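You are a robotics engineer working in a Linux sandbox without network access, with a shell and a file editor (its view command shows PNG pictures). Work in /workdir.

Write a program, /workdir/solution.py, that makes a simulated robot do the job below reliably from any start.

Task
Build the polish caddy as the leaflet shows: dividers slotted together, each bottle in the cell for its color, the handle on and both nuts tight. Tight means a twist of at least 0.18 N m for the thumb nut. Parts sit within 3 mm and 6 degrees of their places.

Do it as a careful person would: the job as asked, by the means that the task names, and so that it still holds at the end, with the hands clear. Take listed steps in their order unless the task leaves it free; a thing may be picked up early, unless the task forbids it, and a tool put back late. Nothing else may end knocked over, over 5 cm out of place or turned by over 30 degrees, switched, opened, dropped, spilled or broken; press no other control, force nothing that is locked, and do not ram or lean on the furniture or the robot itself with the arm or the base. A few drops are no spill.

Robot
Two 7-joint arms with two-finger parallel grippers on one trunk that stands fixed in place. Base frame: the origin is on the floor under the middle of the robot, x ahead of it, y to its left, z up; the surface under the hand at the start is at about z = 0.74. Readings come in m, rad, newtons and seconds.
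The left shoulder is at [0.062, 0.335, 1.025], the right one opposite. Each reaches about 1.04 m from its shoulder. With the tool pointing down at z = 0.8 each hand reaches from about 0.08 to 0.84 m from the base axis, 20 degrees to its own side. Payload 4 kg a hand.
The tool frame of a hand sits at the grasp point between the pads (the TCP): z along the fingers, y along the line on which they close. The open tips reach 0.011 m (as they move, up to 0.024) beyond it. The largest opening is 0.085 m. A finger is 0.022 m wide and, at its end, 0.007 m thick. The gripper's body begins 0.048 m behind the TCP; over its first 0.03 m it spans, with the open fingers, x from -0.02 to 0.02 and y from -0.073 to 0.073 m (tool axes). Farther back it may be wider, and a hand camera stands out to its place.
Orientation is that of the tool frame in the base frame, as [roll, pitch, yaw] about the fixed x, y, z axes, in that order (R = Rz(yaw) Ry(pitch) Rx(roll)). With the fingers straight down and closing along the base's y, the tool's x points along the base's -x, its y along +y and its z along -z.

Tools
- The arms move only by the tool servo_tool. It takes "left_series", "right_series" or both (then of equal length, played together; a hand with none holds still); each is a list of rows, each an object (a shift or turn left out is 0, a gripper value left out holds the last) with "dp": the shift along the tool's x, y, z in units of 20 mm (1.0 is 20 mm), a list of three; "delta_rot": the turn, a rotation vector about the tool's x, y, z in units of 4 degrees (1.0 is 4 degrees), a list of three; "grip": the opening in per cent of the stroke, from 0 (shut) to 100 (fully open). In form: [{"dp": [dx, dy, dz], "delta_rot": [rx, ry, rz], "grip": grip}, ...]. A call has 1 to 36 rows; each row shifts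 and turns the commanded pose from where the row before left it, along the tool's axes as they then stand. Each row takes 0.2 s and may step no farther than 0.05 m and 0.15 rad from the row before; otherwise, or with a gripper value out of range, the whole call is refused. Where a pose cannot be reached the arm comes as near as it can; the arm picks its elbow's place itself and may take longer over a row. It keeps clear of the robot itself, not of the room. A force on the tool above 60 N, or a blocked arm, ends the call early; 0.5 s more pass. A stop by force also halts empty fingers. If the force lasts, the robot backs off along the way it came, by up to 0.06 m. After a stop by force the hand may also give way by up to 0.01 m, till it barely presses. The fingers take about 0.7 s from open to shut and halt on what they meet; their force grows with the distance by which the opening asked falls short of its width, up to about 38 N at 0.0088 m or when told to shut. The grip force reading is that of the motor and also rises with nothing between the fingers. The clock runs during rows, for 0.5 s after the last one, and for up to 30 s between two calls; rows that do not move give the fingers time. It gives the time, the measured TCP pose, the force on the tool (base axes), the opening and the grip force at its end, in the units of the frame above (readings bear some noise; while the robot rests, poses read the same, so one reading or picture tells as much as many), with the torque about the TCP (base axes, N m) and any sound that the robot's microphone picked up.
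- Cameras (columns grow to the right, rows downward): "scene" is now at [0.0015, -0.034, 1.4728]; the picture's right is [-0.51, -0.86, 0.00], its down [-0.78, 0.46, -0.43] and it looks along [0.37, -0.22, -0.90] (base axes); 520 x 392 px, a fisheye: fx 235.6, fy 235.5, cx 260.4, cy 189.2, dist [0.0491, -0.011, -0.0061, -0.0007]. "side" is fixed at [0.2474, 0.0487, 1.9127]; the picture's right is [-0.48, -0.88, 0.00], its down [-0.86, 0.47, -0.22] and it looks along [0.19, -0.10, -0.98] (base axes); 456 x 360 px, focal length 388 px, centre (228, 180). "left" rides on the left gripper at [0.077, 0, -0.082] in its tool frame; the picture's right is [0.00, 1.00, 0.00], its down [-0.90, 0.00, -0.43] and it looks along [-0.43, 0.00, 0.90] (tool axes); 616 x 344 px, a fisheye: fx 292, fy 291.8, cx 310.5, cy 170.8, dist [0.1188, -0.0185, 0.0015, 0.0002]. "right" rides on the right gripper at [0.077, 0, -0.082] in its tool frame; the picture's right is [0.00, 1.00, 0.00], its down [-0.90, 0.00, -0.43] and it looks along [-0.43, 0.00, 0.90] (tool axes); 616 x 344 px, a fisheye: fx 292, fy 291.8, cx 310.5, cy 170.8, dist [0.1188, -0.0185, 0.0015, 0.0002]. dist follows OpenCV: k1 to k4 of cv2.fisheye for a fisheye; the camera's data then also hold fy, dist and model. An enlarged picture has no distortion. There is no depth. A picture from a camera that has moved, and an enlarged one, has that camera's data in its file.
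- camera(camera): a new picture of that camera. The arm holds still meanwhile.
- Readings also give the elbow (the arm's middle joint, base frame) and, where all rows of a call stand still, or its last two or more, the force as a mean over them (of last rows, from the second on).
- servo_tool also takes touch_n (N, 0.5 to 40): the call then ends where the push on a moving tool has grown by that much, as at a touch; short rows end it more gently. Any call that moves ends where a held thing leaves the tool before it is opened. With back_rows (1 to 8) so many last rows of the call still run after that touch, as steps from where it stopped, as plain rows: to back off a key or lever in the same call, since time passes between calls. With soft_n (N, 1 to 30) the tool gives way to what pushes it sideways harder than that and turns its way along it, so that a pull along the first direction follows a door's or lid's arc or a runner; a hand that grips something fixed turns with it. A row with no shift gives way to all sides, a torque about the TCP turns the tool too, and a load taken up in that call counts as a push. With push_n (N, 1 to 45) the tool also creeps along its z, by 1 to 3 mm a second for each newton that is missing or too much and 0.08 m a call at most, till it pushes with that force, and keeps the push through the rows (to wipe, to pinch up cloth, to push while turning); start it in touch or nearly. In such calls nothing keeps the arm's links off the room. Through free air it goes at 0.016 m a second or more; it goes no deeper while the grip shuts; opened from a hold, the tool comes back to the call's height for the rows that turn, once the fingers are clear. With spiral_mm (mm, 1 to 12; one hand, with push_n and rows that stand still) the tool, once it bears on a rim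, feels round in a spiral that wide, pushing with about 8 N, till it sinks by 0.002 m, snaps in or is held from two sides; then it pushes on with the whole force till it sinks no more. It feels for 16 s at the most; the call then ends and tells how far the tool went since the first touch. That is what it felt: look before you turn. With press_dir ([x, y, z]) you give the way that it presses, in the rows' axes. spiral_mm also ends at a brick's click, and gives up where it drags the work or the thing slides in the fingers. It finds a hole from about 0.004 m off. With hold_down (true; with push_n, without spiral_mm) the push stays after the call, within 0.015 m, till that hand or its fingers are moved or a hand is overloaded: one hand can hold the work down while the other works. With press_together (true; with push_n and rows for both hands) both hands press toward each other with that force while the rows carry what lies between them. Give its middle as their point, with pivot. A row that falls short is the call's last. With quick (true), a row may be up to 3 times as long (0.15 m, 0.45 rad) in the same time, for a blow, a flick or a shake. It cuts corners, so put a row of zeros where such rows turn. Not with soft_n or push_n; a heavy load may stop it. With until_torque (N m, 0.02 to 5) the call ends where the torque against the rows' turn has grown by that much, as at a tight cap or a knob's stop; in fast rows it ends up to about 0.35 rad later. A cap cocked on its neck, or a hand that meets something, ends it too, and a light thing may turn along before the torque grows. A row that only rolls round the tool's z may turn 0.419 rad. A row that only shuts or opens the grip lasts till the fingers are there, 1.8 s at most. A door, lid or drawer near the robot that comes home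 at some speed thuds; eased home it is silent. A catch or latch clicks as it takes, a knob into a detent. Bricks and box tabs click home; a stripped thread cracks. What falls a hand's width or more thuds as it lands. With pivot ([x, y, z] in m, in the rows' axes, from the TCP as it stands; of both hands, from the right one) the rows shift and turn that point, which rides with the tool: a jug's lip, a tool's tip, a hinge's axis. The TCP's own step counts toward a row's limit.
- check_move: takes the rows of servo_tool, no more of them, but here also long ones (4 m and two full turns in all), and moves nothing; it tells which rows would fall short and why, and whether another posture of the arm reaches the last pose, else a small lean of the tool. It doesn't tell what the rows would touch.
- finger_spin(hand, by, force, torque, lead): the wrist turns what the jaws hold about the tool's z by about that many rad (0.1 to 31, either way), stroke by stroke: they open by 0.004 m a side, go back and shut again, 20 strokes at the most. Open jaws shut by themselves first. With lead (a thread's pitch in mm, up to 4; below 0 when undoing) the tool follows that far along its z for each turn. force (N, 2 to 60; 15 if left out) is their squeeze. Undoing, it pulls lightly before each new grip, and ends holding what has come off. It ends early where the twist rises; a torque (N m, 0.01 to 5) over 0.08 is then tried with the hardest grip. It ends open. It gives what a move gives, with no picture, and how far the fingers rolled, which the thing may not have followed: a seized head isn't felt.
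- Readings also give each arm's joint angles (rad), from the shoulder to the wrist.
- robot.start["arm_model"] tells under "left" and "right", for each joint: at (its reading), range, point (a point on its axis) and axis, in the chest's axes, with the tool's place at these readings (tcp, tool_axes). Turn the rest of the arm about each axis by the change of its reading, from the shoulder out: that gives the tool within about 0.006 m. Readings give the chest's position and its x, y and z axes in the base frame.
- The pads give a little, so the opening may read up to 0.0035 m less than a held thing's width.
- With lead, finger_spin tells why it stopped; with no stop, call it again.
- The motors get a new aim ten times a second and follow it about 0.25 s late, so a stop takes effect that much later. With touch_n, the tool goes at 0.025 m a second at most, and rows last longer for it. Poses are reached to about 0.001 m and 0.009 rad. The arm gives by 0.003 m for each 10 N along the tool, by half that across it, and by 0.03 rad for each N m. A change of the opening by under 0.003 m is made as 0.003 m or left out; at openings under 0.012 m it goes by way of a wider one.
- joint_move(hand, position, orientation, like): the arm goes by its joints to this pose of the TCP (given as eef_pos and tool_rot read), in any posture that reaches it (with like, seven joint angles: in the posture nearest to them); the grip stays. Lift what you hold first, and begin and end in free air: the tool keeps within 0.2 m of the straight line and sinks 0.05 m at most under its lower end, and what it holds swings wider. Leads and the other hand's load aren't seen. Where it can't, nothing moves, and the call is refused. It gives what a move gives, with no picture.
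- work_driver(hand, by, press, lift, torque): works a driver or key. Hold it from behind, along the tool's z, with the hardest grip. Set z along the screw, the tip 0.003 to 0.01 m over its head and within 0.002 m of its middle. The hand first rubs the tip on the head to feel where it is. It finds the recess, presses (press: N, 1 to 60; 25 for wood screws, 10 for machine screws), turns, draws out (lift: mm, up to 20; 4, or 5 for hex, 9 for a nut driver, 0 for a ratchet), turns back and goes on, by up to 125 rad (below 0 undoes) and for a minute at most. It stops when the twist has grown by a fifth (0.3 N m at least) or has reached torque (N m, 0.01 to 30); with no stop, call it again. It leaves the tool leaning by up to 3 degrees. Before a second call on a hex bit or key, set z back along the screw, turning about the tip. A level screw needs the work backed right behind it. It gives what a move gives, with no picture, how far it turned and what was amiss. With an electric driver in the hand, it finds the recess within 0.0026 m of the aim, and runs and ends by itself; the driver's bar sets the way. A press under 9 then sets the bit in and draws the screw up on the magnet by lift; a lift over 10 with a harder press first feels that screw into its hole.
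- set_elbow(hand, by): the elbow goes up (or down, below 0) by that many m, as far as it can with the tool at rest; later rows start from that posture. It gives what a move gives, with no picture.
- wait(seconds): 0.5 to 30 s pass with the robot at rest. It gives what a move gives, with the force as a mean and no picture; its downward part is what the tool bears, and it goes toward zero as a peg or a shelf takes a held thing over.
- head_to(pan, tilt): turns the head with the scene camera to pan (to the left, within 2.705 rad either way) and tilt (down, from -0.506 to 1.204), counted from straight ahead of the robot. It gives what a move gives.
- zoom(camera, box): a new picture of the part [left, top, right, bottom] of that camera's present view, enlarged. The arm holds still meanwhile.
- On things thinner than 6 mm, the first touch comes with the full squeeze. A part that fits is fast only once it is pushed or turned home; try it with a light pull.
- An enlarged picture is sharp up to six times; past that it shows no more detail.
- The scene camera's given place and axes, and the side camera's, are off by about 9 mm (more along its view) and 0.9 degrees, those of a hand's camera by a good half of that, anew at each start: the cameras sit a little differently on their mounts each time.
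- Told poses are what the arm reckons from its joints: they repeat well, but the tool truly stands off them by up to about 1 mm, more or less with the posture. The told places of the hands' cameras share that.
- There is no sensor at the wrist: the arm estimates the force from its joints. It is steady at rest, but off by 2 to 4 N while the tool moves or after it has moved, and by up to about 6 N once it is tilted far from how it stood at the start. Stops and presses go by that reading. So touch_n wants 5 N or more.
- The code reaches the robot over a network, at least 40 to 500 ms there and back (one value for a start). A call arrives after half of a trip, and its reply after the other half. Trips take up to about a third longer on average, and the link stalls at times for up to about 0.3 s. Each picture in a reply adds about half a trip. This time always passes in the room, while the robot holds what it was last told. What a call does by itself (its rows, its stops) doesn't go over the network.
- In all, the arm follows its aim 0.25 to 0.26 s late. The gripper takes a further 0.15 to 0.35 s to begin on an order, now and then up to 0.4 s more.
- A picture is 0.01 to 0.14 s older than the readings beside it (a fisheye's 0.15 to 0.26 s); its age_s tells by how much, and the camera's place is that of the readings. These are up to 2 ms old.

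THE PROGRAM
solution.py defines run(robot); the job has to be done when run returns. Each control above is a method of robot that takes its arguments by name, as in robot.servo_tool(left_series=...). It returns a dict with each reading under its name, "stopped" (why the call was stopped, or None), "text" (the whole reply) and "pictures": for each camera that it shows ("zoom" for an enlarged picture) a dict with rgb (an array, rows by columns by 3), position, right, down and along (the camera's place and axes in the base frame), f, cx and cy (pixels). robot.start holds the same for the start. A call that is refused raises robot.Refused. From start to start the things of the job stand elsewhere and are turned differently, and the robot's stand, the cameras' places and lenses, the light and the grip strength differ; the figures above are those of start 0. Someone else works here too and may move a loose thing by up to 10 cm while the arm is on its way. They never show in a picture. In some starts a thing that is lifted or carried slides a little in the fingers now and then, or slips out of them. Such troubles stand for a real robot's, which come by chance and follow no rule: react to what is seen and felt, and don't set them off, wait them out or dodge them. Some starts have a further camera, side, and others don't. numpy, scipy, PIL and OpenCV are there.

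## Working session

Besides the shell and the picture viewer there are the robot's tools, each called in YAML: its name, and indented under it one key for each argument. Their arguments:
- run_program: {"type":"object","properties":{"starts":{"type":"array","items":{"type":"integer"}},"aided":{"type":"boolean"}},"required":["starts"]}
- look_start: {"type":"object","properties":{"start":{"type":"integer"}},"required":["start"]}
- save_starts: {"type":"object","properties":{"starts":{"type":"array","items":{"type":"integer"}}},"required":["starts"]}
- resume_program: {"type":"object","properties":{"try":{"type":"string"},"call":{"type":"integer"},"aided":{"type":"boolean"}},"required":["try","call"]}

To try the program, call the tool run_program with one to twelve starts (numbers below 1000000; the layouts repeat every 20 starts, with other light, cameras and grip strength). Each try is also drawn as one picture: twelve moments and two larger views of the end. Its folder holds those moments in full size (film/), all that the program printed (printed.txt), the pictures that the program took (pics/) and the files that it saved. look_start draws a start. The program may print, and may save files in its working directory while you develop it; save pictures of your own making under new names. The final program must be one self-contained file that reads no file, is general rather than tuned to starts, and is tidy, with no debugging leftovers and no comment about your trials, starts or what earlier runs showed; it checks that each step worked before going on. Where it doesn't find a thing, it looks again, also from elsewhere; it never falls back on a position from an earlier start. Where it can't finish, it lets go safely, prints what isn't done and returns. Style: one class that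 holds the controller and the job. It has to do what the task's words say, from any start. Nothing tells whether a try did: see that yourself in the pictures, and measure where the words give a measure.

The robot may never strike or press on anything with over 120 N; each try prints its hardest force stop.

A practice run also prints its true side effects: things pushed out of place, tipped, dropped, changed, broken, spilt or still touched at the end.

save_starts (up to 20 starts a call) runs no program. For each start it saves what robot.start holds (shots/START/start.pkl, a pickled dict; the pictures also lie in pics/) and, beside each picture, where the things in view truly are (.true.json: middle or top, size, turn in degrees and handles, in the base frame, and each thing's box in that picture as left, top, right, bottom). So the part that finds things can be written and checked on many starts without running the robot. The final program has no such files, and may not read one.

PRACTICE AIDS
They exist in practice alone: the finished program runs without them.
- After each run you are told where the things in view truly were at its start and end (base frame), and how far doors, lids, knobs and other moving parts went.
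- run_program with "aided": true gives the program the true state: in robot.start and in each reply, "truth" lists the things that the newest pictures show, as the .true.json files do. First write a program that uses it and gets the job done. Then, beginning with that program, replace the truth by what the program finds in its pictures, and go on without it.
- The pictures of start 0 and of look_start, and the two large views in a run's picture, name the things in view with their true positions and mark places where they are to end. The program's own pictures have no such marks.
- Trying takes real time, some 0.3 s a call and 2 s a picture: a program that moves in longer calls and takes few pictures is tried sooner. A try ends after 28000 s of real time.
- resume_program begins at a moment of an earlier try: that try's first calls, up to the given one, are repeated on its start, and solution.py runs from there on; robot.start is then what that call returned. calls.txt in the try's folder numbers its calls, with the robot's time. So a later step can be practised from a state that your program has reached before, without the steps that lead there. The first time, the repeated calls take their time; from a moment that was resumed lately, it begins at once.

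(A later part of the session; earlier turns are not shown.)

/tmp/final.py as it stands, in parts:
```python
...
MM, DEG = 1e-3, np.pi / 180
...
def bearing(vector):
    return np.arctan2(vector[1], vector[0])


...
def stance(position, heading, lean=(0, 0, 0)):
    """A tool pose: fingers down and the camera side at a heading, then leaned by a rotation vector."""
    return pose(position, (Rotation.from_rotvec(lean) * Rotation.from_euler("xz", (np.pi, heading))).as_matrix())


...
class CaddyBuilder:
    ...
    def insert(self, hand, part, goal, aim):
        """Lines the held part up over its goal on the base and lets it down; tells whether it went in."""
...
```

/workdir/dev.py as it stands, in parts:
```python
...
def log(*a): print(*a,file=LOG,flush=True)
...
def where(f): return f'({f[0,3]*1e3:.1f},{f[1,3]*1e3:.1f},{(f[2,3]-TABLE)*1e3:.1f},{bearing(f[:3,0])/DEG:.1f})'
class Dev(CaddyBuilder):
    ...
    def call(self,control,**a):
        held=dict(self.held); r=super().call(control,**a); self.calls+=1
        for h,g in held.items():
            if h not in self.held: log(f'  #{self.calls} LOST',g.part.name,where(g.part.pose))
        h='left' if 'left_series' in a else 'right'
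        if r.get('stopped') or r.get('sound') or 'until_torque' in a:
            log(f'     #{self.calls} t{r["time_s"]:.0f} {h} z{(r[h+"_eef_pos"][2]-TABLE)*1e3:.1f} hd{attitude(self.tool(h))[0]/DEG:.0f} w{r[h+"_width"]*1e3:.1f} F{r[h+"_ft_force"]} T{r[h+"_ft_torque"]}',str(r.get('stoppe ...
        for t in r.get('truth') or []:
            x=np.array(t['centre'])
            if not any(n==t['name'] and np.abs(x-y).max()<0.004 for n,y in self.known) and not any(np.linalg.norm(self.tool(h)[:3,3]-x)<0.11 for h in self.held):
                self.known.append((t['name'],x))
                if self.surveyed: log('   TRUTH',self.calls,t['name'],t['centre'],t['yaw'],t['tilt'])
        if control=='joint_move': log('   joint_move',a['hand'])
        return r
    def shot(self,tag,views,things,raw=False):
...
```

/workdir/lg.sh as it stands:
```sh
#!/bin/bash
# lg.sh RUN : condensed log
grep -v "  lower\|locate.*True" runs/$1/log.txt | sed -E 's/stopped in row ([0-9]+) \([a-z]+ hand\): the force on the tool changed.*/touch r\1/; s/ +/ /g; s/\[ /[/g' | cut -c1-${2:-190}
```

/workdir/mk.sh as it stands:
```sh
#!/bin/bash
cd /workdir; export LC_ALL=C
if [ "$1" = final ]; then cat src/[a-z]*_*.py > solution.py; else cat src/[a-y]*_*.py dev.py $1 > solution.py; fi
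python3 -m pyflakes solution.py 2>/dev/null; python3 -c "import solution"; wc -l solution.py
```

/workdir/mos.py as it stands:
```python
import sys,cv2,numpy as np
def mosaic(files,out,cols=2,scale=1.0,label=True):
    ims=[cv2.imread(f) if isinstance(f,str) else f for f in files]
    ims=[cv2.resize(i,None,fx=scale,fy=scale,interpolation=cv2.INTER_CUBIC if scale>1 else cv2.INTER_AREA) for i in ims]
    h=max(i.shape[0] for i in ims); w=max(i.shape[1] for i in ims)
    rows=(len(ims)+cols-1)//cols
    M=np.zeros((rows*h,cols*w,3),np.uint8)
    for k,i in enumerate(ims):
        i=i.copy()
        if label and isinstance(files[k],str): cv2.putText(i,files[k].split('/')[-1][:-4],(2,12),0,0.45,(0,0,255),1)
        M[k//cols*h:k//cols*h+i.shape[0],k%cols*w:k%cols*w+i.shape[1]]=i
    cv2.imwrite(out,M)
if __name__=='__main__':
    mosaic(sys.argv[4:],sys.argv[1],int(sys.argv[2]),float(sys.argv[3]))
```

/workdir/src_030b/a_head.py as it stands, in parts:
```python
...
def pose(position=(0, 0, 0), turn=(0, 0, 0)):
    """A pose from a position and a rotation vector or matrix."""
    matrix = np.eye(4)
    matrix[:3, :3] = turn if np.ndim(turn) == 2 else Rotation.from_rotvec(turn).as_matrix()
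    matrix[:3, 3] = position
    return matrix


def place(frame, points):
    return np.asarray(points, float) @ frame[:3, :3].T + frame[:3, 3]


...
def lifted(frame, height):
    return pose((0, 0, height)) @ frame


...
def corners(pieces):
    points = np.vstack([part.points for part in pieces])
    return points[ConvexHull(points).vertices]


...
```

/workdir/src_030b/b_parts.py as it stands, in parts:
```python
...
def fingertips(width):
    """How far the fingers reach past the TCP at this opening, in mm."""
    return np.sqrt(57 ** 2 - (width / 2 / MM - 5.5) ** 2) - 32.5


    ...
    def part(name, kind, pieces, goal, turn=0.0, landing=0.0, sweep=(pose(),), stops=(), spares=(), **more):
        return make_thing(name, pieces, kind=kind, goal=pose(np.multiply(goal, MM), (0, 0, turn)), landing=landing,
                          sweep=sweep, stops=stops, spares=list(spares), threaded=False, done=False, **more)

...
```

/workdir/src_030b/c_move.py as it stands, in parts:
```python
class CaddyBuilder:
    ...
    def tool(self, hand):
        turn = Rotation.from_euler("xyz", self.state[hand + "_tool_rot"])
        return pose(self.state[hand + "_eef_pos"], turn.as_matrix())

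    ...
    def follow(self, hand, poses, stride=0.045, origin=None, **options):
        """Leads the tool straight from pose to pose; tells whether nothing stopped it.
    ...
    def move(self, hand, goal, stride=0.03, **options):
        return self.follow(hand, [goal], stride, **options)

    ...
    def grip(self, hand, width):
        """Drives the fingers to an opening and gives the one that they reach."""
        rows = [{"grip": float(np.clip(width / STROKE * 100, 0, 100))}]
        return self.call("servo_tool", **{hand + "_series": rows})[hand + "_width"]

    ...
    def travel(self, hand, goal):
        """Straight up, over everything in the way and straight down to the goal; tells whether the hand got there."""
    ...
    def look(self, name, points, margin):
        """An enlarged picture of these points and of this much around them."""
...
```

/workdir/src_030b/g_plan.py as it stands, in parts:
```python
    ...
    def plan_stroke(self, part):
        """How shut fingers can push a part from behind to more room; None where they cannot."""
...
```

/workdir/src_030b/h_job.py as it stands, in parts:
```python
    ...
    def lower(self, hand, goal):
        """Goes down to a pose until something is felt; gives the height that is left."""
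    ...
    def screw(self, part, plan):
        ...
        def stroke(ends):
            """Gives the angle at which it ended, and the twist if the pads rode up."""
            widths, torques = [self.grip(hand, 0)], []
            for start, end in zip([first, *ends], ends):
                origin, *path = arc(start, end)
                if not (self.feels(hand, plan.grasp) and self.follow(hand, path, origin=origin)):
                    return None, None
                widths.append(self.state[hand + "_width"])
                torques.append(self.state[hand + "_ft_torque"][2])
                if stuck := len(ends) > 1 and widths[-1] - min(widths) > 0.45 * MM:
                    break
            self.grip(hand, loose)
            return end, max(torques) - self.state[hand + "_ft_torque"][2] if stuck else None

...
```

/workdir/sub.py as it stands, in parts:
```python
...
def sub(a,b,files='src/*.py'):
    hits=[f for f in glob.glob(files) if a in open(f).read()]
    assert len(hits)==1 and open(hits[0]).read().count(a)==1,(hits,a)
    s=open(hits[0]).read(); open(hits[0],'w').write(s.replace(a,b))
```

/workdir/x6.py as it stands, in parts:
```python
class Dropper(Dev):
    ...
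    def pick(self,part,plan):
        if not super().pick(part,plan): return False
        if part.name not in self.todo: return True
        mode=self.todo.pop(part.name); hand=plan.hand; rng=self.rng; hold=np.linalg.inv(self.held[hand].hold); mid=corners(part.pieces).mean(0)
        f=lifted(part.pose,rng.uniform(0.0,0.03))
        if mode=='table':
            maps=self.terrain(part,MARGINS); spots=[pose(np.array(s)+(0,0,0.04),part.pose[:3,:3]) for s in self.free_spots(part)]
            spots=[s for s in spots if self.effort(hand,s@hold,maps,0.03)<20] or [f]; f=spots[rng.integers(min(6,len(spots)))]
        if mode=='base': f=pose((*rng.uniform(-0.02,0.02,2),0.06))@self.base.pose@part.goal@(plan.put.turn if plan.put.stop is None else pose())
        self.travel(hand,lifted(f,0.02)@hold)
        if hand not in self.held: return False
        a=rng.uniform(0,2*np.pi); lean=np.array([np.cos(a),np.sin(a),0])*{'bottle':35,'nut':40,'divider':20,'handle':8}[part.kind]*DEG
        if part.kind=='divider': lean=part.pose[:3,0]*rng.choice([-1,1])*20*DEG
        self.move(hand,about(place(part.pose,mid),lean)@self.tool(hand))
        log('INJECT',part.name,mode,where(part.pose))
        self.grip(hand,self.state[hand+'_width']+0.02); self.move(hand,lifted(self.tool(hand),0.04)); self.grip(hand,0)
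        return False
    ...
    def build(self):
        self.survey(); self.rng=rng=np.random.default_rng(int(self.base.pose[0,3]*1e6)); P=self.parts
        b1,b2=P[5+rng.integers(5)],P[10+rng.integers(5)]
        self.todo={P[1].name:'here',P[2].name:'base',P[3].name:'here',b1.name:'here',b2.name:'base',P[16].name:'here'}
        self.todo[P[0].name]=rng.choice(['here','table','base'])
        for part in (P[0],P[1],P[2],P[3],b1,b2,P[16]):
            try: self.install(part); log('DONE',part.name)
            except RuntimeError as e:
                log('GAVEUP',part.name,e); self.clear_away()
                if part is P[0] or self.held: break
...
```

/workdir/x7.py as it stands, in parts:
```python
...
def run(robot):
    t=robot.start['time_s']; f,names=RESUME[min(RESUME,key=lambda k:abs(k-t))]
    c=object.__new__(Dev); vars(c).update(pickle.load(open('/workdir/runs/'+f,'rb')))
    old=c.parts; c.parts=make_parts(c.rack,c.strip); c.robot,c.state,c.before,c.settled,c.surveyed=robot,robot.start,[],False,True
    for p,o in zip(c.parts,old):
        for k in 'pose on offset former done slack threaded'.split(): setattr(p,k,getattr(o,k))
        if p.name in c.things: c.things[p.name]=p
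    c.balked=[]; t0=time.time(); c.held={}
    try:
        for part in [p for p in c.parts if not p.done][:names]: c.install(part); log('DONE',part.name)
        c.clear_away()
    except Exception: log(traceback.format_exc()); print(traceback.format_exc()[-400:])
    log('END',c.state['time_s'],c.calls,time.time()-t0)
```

View /tmp/m.jpg

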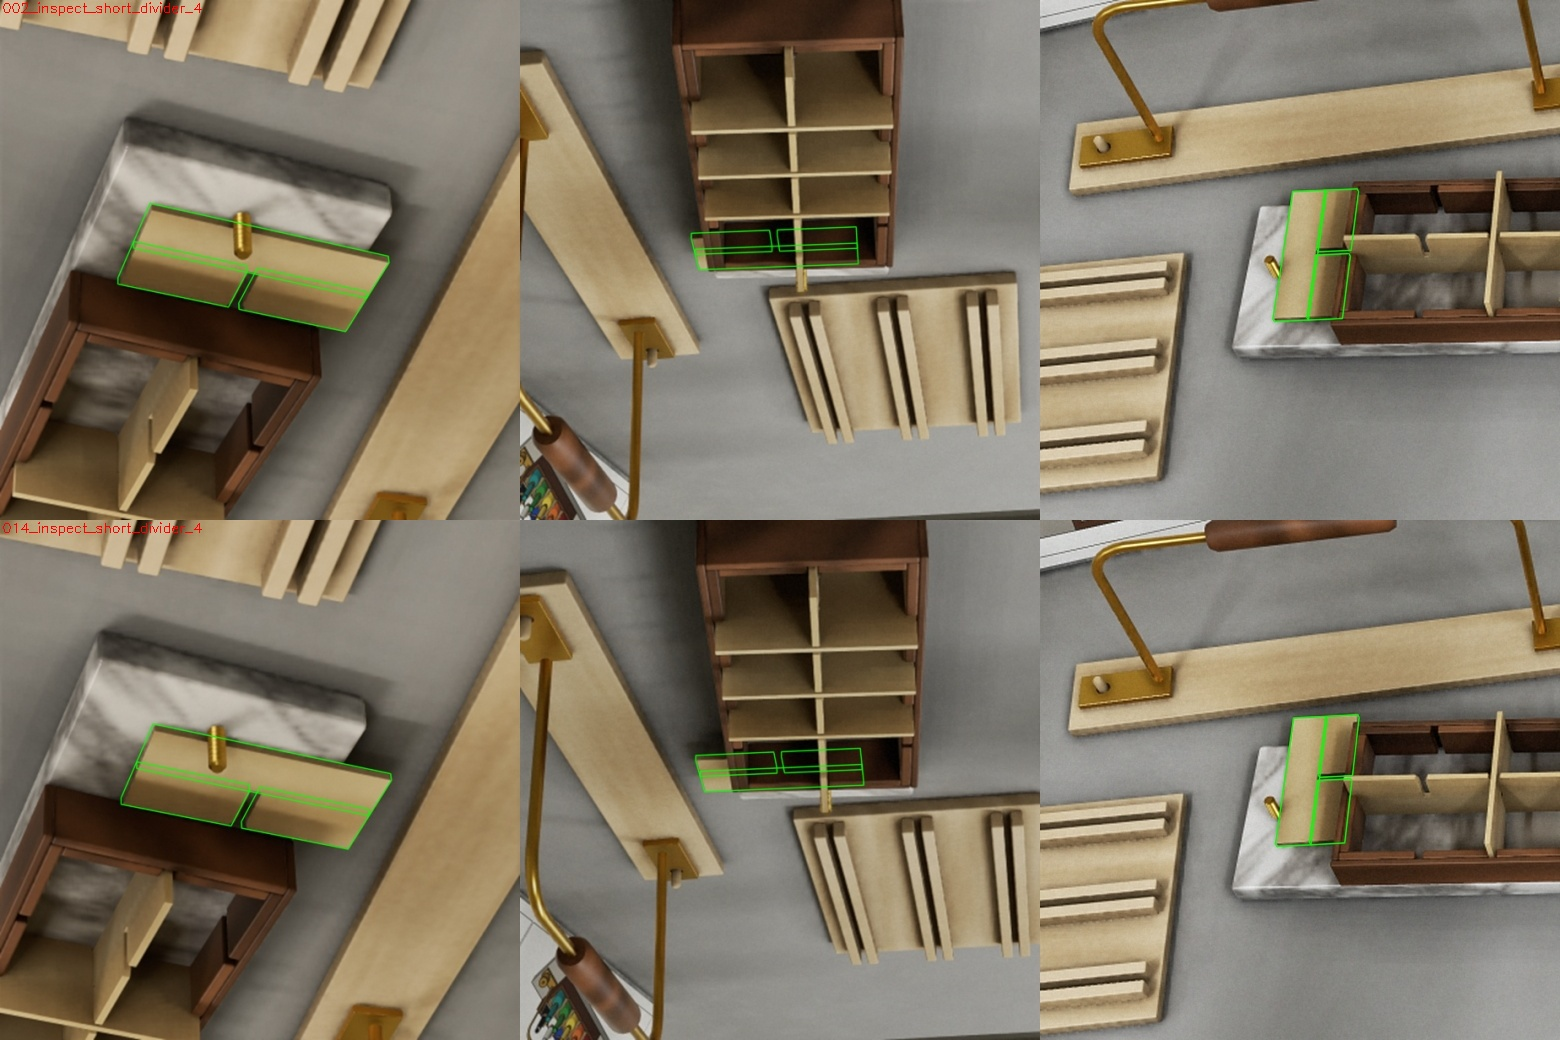

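```bash
cd /workdir; ./lg.sh 032_start107 170 | grep -A4 "SHOVE" | grep -v inspect | head -40; sed -n 1,30p runs/032_start107/calls.txt
```

```text
 #299 SHOVE
 #304 t423 left z40.7 hd-95 w0.0 F[1.7, -0.1, 2.6] T[0.08, 0.24, 0.0] touch r11
 #306 shoved
 #306 DOUBT
--
 #324 SHOVE
 #329 t505 left z39.7 hd-96 w0.0 F[0.6, -1.2, -0.6] T[0.21, 0.3, -0.06] touch r5
 #331 shoved
 #331 DOUBT
--
 #349 SHOVE
 #354 t583 left z38.3 hd-96 w0.0 F[-0.3, -1.3, 0.0] T[0.23, 0.08, -0.18] touch r6
 #356 shoved
 #356 DOUBT
--
 #374 SHOVE
 #379 t662 left z40.6 hd70 w0.0 F[1.2, -2.2, 2.8] T[0.2, -0.03, -0.09] touch r5
 #381 shoved
 #381 DOUBT
--
 #399 SHOVE
 #404 t738 left z40.1 hd70 w0.0 F[-0.7, -1.3, 2.0] T[0.25, 0.17, -0.2] touch r5
 #406 shoved
 #406 DOUBT
--
 #424 SHOVE
 #429 t815 left z39.5 hd-95 w0.0 F[1.2, -2.0, -0.8] T[0.37, 0.34, 0.02] touch r5
 #431 shoved
 #431 DOUBT
--
 #449 SHOVE
 #454 t895 left z39.4 hd-94 w0.0 F[1.0, -1.0, 0.8] T[0.3, 0.33, -0.02] touch r7
 #456 shoved
 #456 DOUBT
1 8.0 s servo_tool
2 9.5 s servo_tool
3 17.4 s servo_tool
4 19.0 s servo_tool
5 20.3 s head_to
6 21.4 s wait
7 21.4 s camera
8 21.5 s zoom
9 21.6 s zoom
10 21.7 s zoom
11 21.8 s zoom
12 21.9 s zoom
13 31.0 s servo_tool
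14 31.8 s servo_tool
15 32.9 s wait
16 32.9 s zoom
17 36.5 s servo_tool
18 37.6 s wait
19 37.6 s zoom
20 41.1 s servo_tool
21 42.2 s wait
22 42.2 s zoom
23 46.4 s servo_tool
24 47.5 s wait
25 47.6 s zoom
26 53.0 s servo_tool
27 54.1 s wait
28 54.2 s zoom
29 57.6 s servo_tool
30 58.7 s wait
```

```bash
cd /workdir; sed -n 322,326p runs/032_start107/calls.txt; cat > x8.py <<'EOF'

def load(robot,f):
    c=object.__new__(Dev); vars(c).update(pickle.load(open('/workdir/runs/'+f,'rb')))
    c.robot,c.state,c.before,c.settled,c.surveyed=robot,robot.start,[],False,True; c.balked=[]; c.held={}
    return c
def run(robot):
    c=load(robot,'032_start107/state_324.pkl'); part=c.parts[4]; st=c.plan_stroke(part); hand=st.hand; B=np.linalg.inv(c.base.pose)
    c.grip(hand,0); c.travel(hand,lifted(st.path[0],.05)); log(c.lower(hand,st.path[0]))
    def rep(): log((B@c.tool(hand))[:3,3]*1e3,B[:3,:3]@c.state[hand+'_ft_force'],B[:3,:3]@c.state[hand+'_ft_torque'])
    rep(); o=c.tool(hand)
    for k in range(1,16):
        g=pose(k*.003*st.way)@st.path[0]; c.follow(hand,[g],origin=o); o=g; rep()
        if k in (4,8,14): c.shot('s',[c.look(n,place(part.pose,corners(part.pieces)),.02) for n in c.mounts],[])
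        if np.linalg.norm(c.state[hand+'_ft_force'])>25: break
    c.move(hand,lifted(c.tool(hand),.05))
EOF
./mk.sh x8.py
```

```text
322 474.7 s zoom
323 474.8 s zoom
324 474.9 s zoom
325 493.3 s servo_tool
326 500.0 s servo_tool
1754 solution.py
```

resume_program:
  try: "032_start107"
  call: 324

```text
start 107: the program ran to its end; ended at 505 s after 32 calls; force stops 0; side effects: none; picture: runs/033_start107/film.png
truly, at the start (base frame, m): caddy base middle [0.471, 0.055, 0.759], turned 83.0 degrees; long divider middle [0.501, 0.371, 0.767], turned -92.0 degrees; short divider middle [0.453, 0.431, 0.767], turned -92.0 degrees; short divider middle [0.449, 0.315, 0.767], turned -92.0 degrees; short divider middle [0.403, 0.432, 0.767], turned -92.0 degrees; short divider middle [0.399, 0.316, 0.767], turned -92.0 degrees; gel polish bottle middle [0.414, -0.307, 0.778], turned 134.0 degrees; gel polish bottle middle [0.48, -0.335, 0.778], turned 166.0 degrees; gel polish bottle middle [0.488, -0.227, 0.778], turned -107.0 degrees; gel polish bottle middle [0.313, -0.411, 0.778], turned -64.0 degrees; gel polish bottle middle [0.387, -0.388, 0.778], turned -164.0 degrees; gel polish bottle middle [0.346, -0.188, 0.778], turned 95.0 degrees; gel polish bottle middle [0.561, -0.474, 0.778], turned -146.0 degrees; gel polish bottle middle [0.634, -0.208, 0.778], turned 21.0 degrees; gel polish bottle middle [0.406, -0.473, 0.778], turned 148.0 degrees; gel polish bottle middle [0.352, -0.247, 0.778], turned 81.0 degrees
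truly, at the end (base frame, m): caddy base middle [0.471, 0.055, 0.759], turned 83.0 degrees; long divider middle [0.471, 0.056, 0.773], turned 83.0 degrees; short divider middle [0.468, 0.036, 0.773], turned 173.0 degrees; short divider middle [0.463, -0.004, 0.773], turned -7.0 degrees; short divider middle [0.532, 0.178, 0.755], turned 174.0 degrees; short divider middle [0.473, 0.076, 0.773], turned -7.0 degrees; gel polish bottle middle [0.414, -0.307, 0.778], turned 134.0 degrees; gel polish bottle middle [0.48, -0.335, 0.778], turned 166.0 degrees; gel polish bottle middle [0.488, -0.227, 0.778], turned -107.0 degrees; gel polish bottle middle [0.313, -0.411, 0.778], turned -64.0 degrees; gel polish bottle middle [0.387, -0.388, 0.778], turned -164.0 degrees; gel polish bottle middle [0.346, -0.188, 0.778], turned 95.0 degrees; gel polish bottle middle [0.561, -0.474, 0.778], turned -146.0 degrees; gel polish bottle middle [0.634, -0.208, 0.778], turned 21.0 degrees; gel polish bottle middle [0.406, -0.473, 0.778], turned 148.0 degrees; gel polish bottle middle [0.352, -0.247, 0.778], turned 81.0 degrees
```

```bash
cd /workdir; cat runs/033_start107/log.txt; python3 mos.py /tmp/m.jpg 1 0.8 runs/033_start107/00*_s.jpg
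```

```text
-0.00023402858955101635
[126.57  48.78  38.5 ] [-1.48 -0.29  0.3 ] [ 0.19 -0.2  -0.07]
[125.38  46.21  38.5 ] [-1.97 -0.35  0.  ] [ 0.24 -0.32 -0.15]
[125.42  43.5   38.6 ] [-1.68 -1.02  0.2 ] [ 0.35 -0.23 -0.07]
[125.85  40.12  38.6 ] [-1.5 -0.9  0.3] [ 0.2  -0.15  0.  ]
[125.96  37.72  38.6 ] [-1.45  0.32 -0.8 ] [-0.02 -0.12 -0.08]
[126.87  34.51  38.8 ] [-1.18 -1.06 -0.3 ] [ 0.23 -0.22 -0.02]
[126.31  31.01  38.8 ] [-0.3   0.77 -0.9 ] [ 0.09 -0.05 -0.07]
[126.15  28.27  38.4 ] [-1.81 -0.83 -0.9 ] [ 0.43 -0.27 -0.08]
[126.33  24.46  38.5 ] [-2.39 -0.2   0.2 ] [ 0.23 -0.3  -0.15]
[125.98  21.69  39.2 ] [-1.71 -0.82 -0.3 ] [ 0.3  -0.2  -0.17]
[126.58  19.35  39.2 ] [-1.5   0.72  1.9 ] [ 0.26 -0.15 -0.1 ]
[127.33  16.62  38.5 ] [-1.58  0.51  0.3 ] [ 0.16 -0.23 -0.11]
[126.84  12.53  38.5 ] [-0.66 -0.39  0.3 ] [ 0.22 -0.11 -0.11]
[126.96  10.02  38.1 ] [-1.56 -0.4  -0.9 ] [ 0.12 -0.25 -0.04]
[126.8    7.28  38.3 ] [-2.07 -0.36  0.2 ] [ 0.16 -0.29 -0.2 ]
[126.75   3.75  38.8 ] [-1.51  0.01 -0.3 ] [ 0.12 -0.25 -0.13]
```

View /tmp/m.jpg

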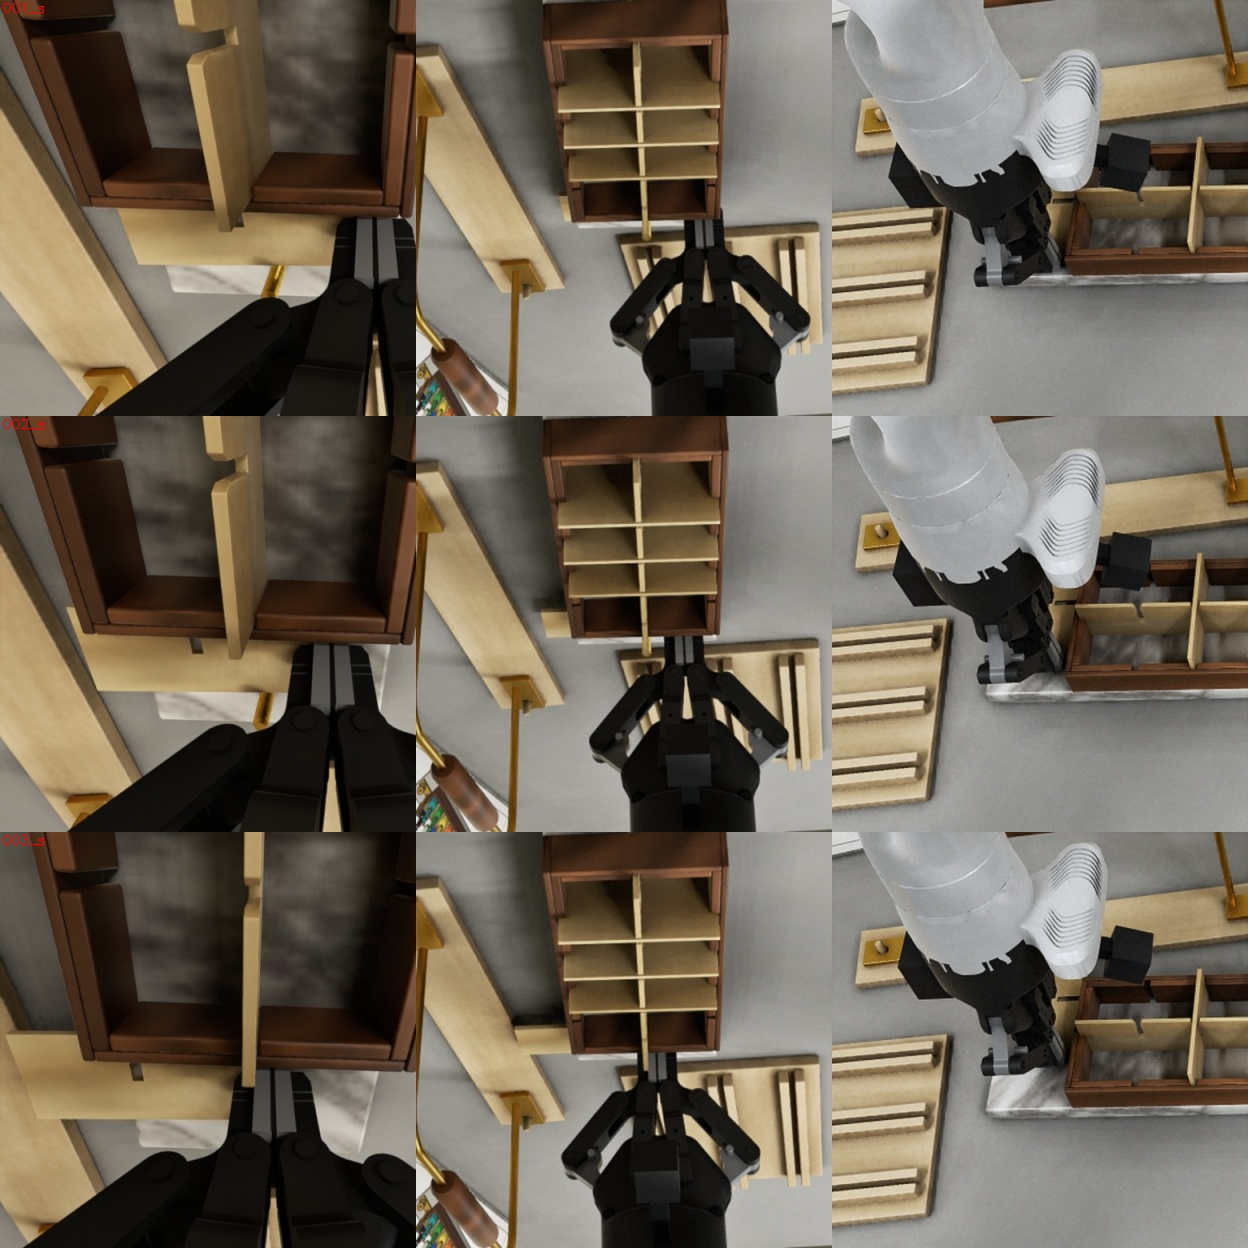

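```bash
cd /workdir; cat > /tmp/p.py <<'EOF'
import sys; sys.path.insert(0,'/workdir')
from sub import sub
sub('''    def lower(self, hand, goal):
        """Goes down to a pose until something is felt; gives the height that is left."""
        for _ in range(3):
            before, load = self.tool(hand)[2, 3], hand in self.held
            if (self.move(hand, goal, 0.005, touch_n=7) or before - self.tool(hand)[2, 3] < 1.5 * MM
                    or load != (hand in self.held)):
                break
''','''    def lower(self, hand, goal):
        """Goes to a pose until something is felt; gives the height that is left."""
        for _ in range(3):
            before, load = self.tool(hand)[:3, 3], hand in self.held
            way = (goal[:3, 3] - before) / max(np.linalg.norm(goal[:3, 3] - before), 1e-9)
            if (self.move(hand, goal, 0.005, touch_n=7) or (self.tool(hand)[:3, 3] - before) @ way < 1.5 * MM
                    or load != (hand in self.held)):
                break
''')
sub('''                self.move(hand, end, 0.005, touch_n=7)
''','''                self.lower(hand, end)
''')
sub('''                along, across, _ = place(np.linalg.inv(track), points).T
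                rear = points[(np.abs(across) < 0.012) & (along < along[np.abs(across) < 0.012].min() + 5 * MM)]
                start = (*place(track, (along[np.abs(across) < 0.012].min() - 0.018, 0, 0))[:2], rear[:, 2].min() + 0.02)
                path = [stance(start + step * way, bearing(way) + turn) for step in np.linspace(0, distance + 0.01, 12)]
                short = 0.5 * MM - min(''','''                along, across, _ = place(np.linalg.inv(track), points).T
                along = np.where(np.abs(across) < 0.012, along, 1)
                rear = points[along < along.min() + 5 * MM, 2]
                start = (*place(track, (along.min() - 0.018, 0, 0))[:2], rear.min() + 0.02)
                path = [stance(start + step * way, bearing(way) + turn) for step in np.linspace(0, distance + 0.01, 12)]
                short = 1.1 * MM - min(''')
sub('''fingertips(0) * MM < rear[:, 2].max() - 2 * MM''','''fingertips(0) * MM < rear.max() - 1.3 * MM''')
EOF
python3 /tmp/p.py; cat src/[a-z]*_*.py > /tmp/final.py; python3 unused.py /tmp/final.py; cat src/d_fit.py
```

```text
unused method __init__
unused func run
120

    # ---- Fitting models to pictures ----

    @staticmethod
    def pixels(view, points):
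        """Picture positions and depths of base-frame points."""
        local = (np.asarray(points) - view.pose[:3, 3]) @ view.pose[:3, :3]
        return view.centre + view.f * local[..., :2] / np.maximum(local[..., 2:], 1e-3), local[..., 2]

    @staticmethod
    def sample(image, uv):
        uv = np.asarray(uv, np.float32)
        return cv2.remap(image, uv[..., 0], uv[..., 1], cv2.INTER_LINEAR, borderMode=cv2.BORDER_REPLICATE)

    @staticmethod
    def tint(rgb):
        """Two hue measures and a damped brightness; their steps depend little on light and shadow."""
        return np.log(np.float32(rgb) + 12) @ TINT

    def solids(self, view, things):
        """The pieces of these things that reach into the picture."""
        found, size = [], view.rgb.shape[1::-1]
        for thing in things:
            for part in thing.pieces:
                uv, depth = self.pixels(view, place(thing.pose, part.points))
                low, high = uv.min(0), uv.max(0)
                if depth.max() > 0.01 and (high > 0).all() and (low < size).all():
                    found.append(Record(thing=thing, part=part, uv=uv, depth=depth, low=low, high=high))
        return found

    @staticmethod
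    def nearest(view, uv, solids):
        """For each picture point the index of the solid seen there (-1 for the table) and its depth."""
        rays = np.float32(np.c_[(uv - view.centre) / view.f, np.ones(len(uv))])
        depth = (TABLE - 2 * MM - view.pose[2, 3]) / np.minimum(rays @ view.pose[2, :3], -1e-3)
        index = np.full(len(uv), -1)
        for k, solid in enumerate(solids):
            close = np.flatnonzero(((uv >= solid.low) & (uv <= solid.high)).all(1))
            if len(close):
                planes = np.float32(solid.part.planes @ np.linalg.inv(solid.thing.pose) @ view.pose)
                slope = rays[close] @ planes[:, :3].T
                cut = -planes[:, 3] / np.where(np.abs(slope) < 1e-9, 1e-9, slope)
                enter = np.where(slope < 0, cut, 0).max(1)
                hit = (enter > 0.01) & (enter < np.minimum(np.where(slope < 0, np.inf, cut).min(1), depth[close]))
                depth[close[hit]], index[close[hit]] = enter[hit], k
        return index, depth

    def outline(self, view, things, scenery, keen):
        """Visible points on the outlines of the things, with normals and the step in tint to expect."""
        solids = self.solids(view, things + scenery + view.arms)
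        size, rows = np.array(view.rgb.shape[1::-1]), []
        for k, solid in enumerate(solids):
            owner = [i for i, thing in enumerate(things) if thing is solid.thing]
            if not owner or solid.depth.min() < 0.01:
                continue
            ring = cv2.convexHull(solid.uv.astype(np.float32), returnPoints=False)[:, 0]
            a, b = ring, np.roll(ring, -1)
            sides = solid.uv[b] - solid.uv[a]
            lengths = np.linalg.norm(sides, axis=1) + 1e-9
            marks = np.r_[0, np.cumsum(lengths)]
            at = np.arange(1, marks[-1], min(4.0, marks[-1] / 24))
            side = np.searchsorted(marks, at, "right") - 1
            share = ((at - marks[side]) / lengths[side])[:, None]
            uv = solid.uv[a[side]] + share * sides[side]
            near, far = (1 - share) / solid.depth[a[side], None], share / solid.depth[b[side], None]
            points = (near * solid.part.points[a[side]] + far * solid.part.points[b[side]]) / (near + far)
            normals = sides[side] @ [[0, -1], [1, 0]] / lengths[side, None]
            row = np.c_[points, uv, normals, np.tile([owner[0], k], (len(at), 1)), 1 / (near + far)]
            rows.append(row[((uv > 4) & (uv < size - 5)).all(1)])
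        rows = np.vstack(rows + [np.zeros((0, 10))])
        uv, normals, own = rows[:, 3:5], rows[:, 5:7], rows[:, 8].astype(int)
        index, depth = self.nearest(view, np.vstack([uv + d * normals for d in (-1, 1.5, 4)]), solids)
        inner, outer, beyond = index.reshape(3, -1)
        trust = np.where(depth.reshape(3, -1)[1] - rows[:, 9] < 3 * MM, 0.2, 1.0)  # edges in contact lie in shadow
        stuffs = np.array([solid.part.stuff for solid in solids] + ["table"])
        tints = self.tint([COLOURS[stuff] for stuff in stuffs])
        step = tints[outer] - tints[own]
        faint = np.linalg.norm(step, axis=1) < 0.06  # like against like: just a step in shading, either way
        apart = np.array([all(solid.thing is not thing for thing in things) for solid in solids] + [True])[outer]
        step[faint] = (0, 0, 0.06)
        keep = (inner == own) & (stuffs[outer] == stuffs[beyond]) & (stuffs[outer] != "robot") & (~faint | apart & keen)
        return Record(points=rows[keep, :3], uv=uv[keep], normals=normals[keep], step=step[keep], faint=faint[keep],
                      owner=rows[keep, 7].astype(int), trust=trust[keep], view=view)

    def profiles(self, edge, things, reach):
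        """At each offset along the outline's normals, how well the picture shows the expected step, and how steeply."""
        view = edge.view
        depth = np.median(self.pixels(view, self.spots(edge, things))[1])
        stride = max(0.5, reach * view.f / depth / 20)
        count = int(max(reach * view.f / depth, 2.5) / stride)
        width = max(view.blur, 0.8 * stride) / stride
        margin = int(3 * width) + 1
        offsets = np.arange(-count - margin, count + margin + 1) * stride
        image = cv2.GaussianBlur(view.rgb.astype(np.float32), (0, 0), max(0.6, 0.5 * stride))
        colours = self.sample(image, edge.uv[:, None] + edge.normals[:, None] * offsets[:, None])
        wanted = edge.step / (edge.step ** 2).sum(1, keepdims=True)
        level = np.einsum("nsc,nc->ns", self.tint(colours), wanted)
        response = gaussian_filter1d(level, width, axis=1, order=1) * width * np.sqrt(2 * np.pi)
        response[edge.faint] = np.abs(response[edge.faint])
        steepness = np.linalg.norm(gaussian_filter1d(colours, width, axis=1, order=1), axis=2)
        return offsets[margin:-margin], response[:, margin:-margin], steepness[:, margin:-margin]

    @staticmethod
    def spots(edge, things):
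        poses = np.array([thing.pose for thing in things])[edge.owner]
        return np.einsum("nij,nj->ni", poses[:, :3, :3], edge.points) + poses[:, :3, 3]

    def slopes(self, edge, things):
        """Outline points in the base frame, their pixels, and how a shift moves those along the normals."""
        view, spots = edge.view, self.spots(edge, things)
        uv, depth = self.pixels(view, spots)
        lean = -(edge.normals * (uv - view.centre)).sum(1)
        return spots, uv, np.c_[edge.normals * view.f, lean] / depth[:, None] @ view.pose[:3, :3].T

    @staticmethod
    def leverage(frame, spots, slopes):
        """Pixel motion for each of the six small motions of a frame."""
        return np.hstack([slopes @ frame[:3, :3], np.cross(spots - frame[:3, 3], slopes) @ frame[:3, :3]])

    def match(self, edge, things, reach):
        """Sets, for each outline point, the picture edge that it belongs to and that edge's strength."""
        offsets, response, steepness = self.profiles(edge, things, reach)
        peak = (response[:, 1:-1] >= response[:, :-2]) & (response[:, 1:-1] > response[:, 2:])
        merit = peak * np.minimum(response[:, 1:-1], 0.8) * (1 - 0.5 * (offsets[1:-1] / offsets[-1]) ** 2)
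        # Tints draw an edge toward its dark side, so its exact place is taken from the plain colours.
        close = np.abs(offsets[1:-1] - offsets[merit.argmax(1) + 1, None]) <= 1.5 * edge.view.blur
        best, rows = (steepness[:, 1:-1] * close).argmax(1) + 1, np.arange(len(merit))
        before, top, after = (steepness[rows, best + k] for k in (-1, 0, 1))
        shift = np.clip(0.5 * (before - after) / np.minimum(before - 2 * top + after, -1e-9), -0.5, 0.5)
        edge.target = edge.uv + edge.normals * (offsets[best] + shift * (offsets[1] - offsets[0]))[:, None]
        edge.strength = np.clip(merit.max(1) / 0.3 - 0.3, 0, 1)

    def fit(self, views, things, scenery, reaches, mounts=(), keen=False):
        """Moves things and views (and camera mounts) within their play until the outlines lie on the pictures' edges.

        Leaves in each thing the number of its outline points in view and the share of them that are matched.
        """
        items = things + views + list(mounts)
        starts = [item.pose.copy() for item in items]
        stiffness = np.concatenate([1 / np.maximum(item.play, 1e-7) ** 2 for item in items])
        own = np.zeros((len(items), 6))
        for reach in reaches:
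            edges = [edge for edge in (self.outline(view, things, scenery, keen) for view in views) if len(edge.uv)]
            for edge in edges:
                self.match(edge, things, reach)
            for loosen in (1.0, 0.6, 0.35, 0.35):
                matrix, pull = np.diag(stiffness), -stiffness * own.ravel()
                for edge in edges:
                    spots, uv, slopes = self.slopes(edge, things)
                    scale = np.linalg.norm(slopes, axis=1)
                    edge.miss = ((edge.target - uv) * edge.normals).sum(1)
                    edge.noise = np.hypot(0.5 * edge.view.blur, 0.1 * MM * scale)
                    spread = np.hypot(edge.noise, 0.4 * loosen * reach * scale)
                    weight = edge.view.weight * edge.trust * edge.strength / (3 * spread) ** 2
                    weight /= (1 + (edge.miss / spread) ** 2) ** 2
                    jacobian = np.zeros((len(uv), len(items), 6))
                    for k, item in enumerate(items):
                        if k < len(things):
                            jacobian[:, k] = self.leverage(item.pose, spots, slopes) * (edge.owner == k)[:, None]
                        elif item is edge.view or item is edge.view.mount:
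                            jacobian[:, k] = -self.leverage(edge.view.pose, spots, slopes)
                    jacobian = jacobian.reshape(len(uv), -1)
                    matrix += jacobian.T @ (jacobian * weight[:, None])
                    pull += jacobian.T @ (edge.miss * weight)
                own += np.linalg.solve(matrix, pull).reshape(-1, 6)
                for item, start, motion in zip(items, starts, own):
                    shared = sum(own[k] for k, other in enumerate(items) if other is getattr(item, "mount", None))
                    item.pose = start @ pose(*np.split(motion + shared, 2))
        for k, thing in enumerate(things):
            trust = [edge.trust * (edge.owner == k) for edge in edges]
            good = [edge.strength * (np.abs(edge.miss) < 3 * edge.noise) for edge in edges]
            thing.seen = sum(t.sum() for t in trust)
            thing.match = sum(t @ g for t, g in zip(trust, good)) / max(thing.seen, 1)
        return edges
```

```bash
cd /workdir; python3 - <<'EOF'
s=open('x6.py').read()
s=s.replace("f=lifted(part.pose,rng.uniform(0.0,0.03))","f=lifted(part.pose,rng.uniform(0.0,0.06))")
s=s.replace("self.todo={P[1].name:'here',P[2].name:'base',P[3].name:'here',b1.name:'here',b2.name:'base',P[16].name:'here'}",
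 "self.todo={P[1].name:'here',P[2].name:'base',b1.name:rng.choice(['here','base']),P[15].name:rng.choice(['here','here','base']),P[16].name:rng.choice(['here','base'])}")
s=s.replace("for part in (P[0],P[1],P[2],P[3],b1,b2,P[16]):","for part in (P[0],P[1],P[2],b1,P[15],P[16]):")
open('x6.py','w').write(s)
EOF
./mk.sh x6.py; rm -rf src_034; cp -r src src_034
```

```text
1778 solution.py
```

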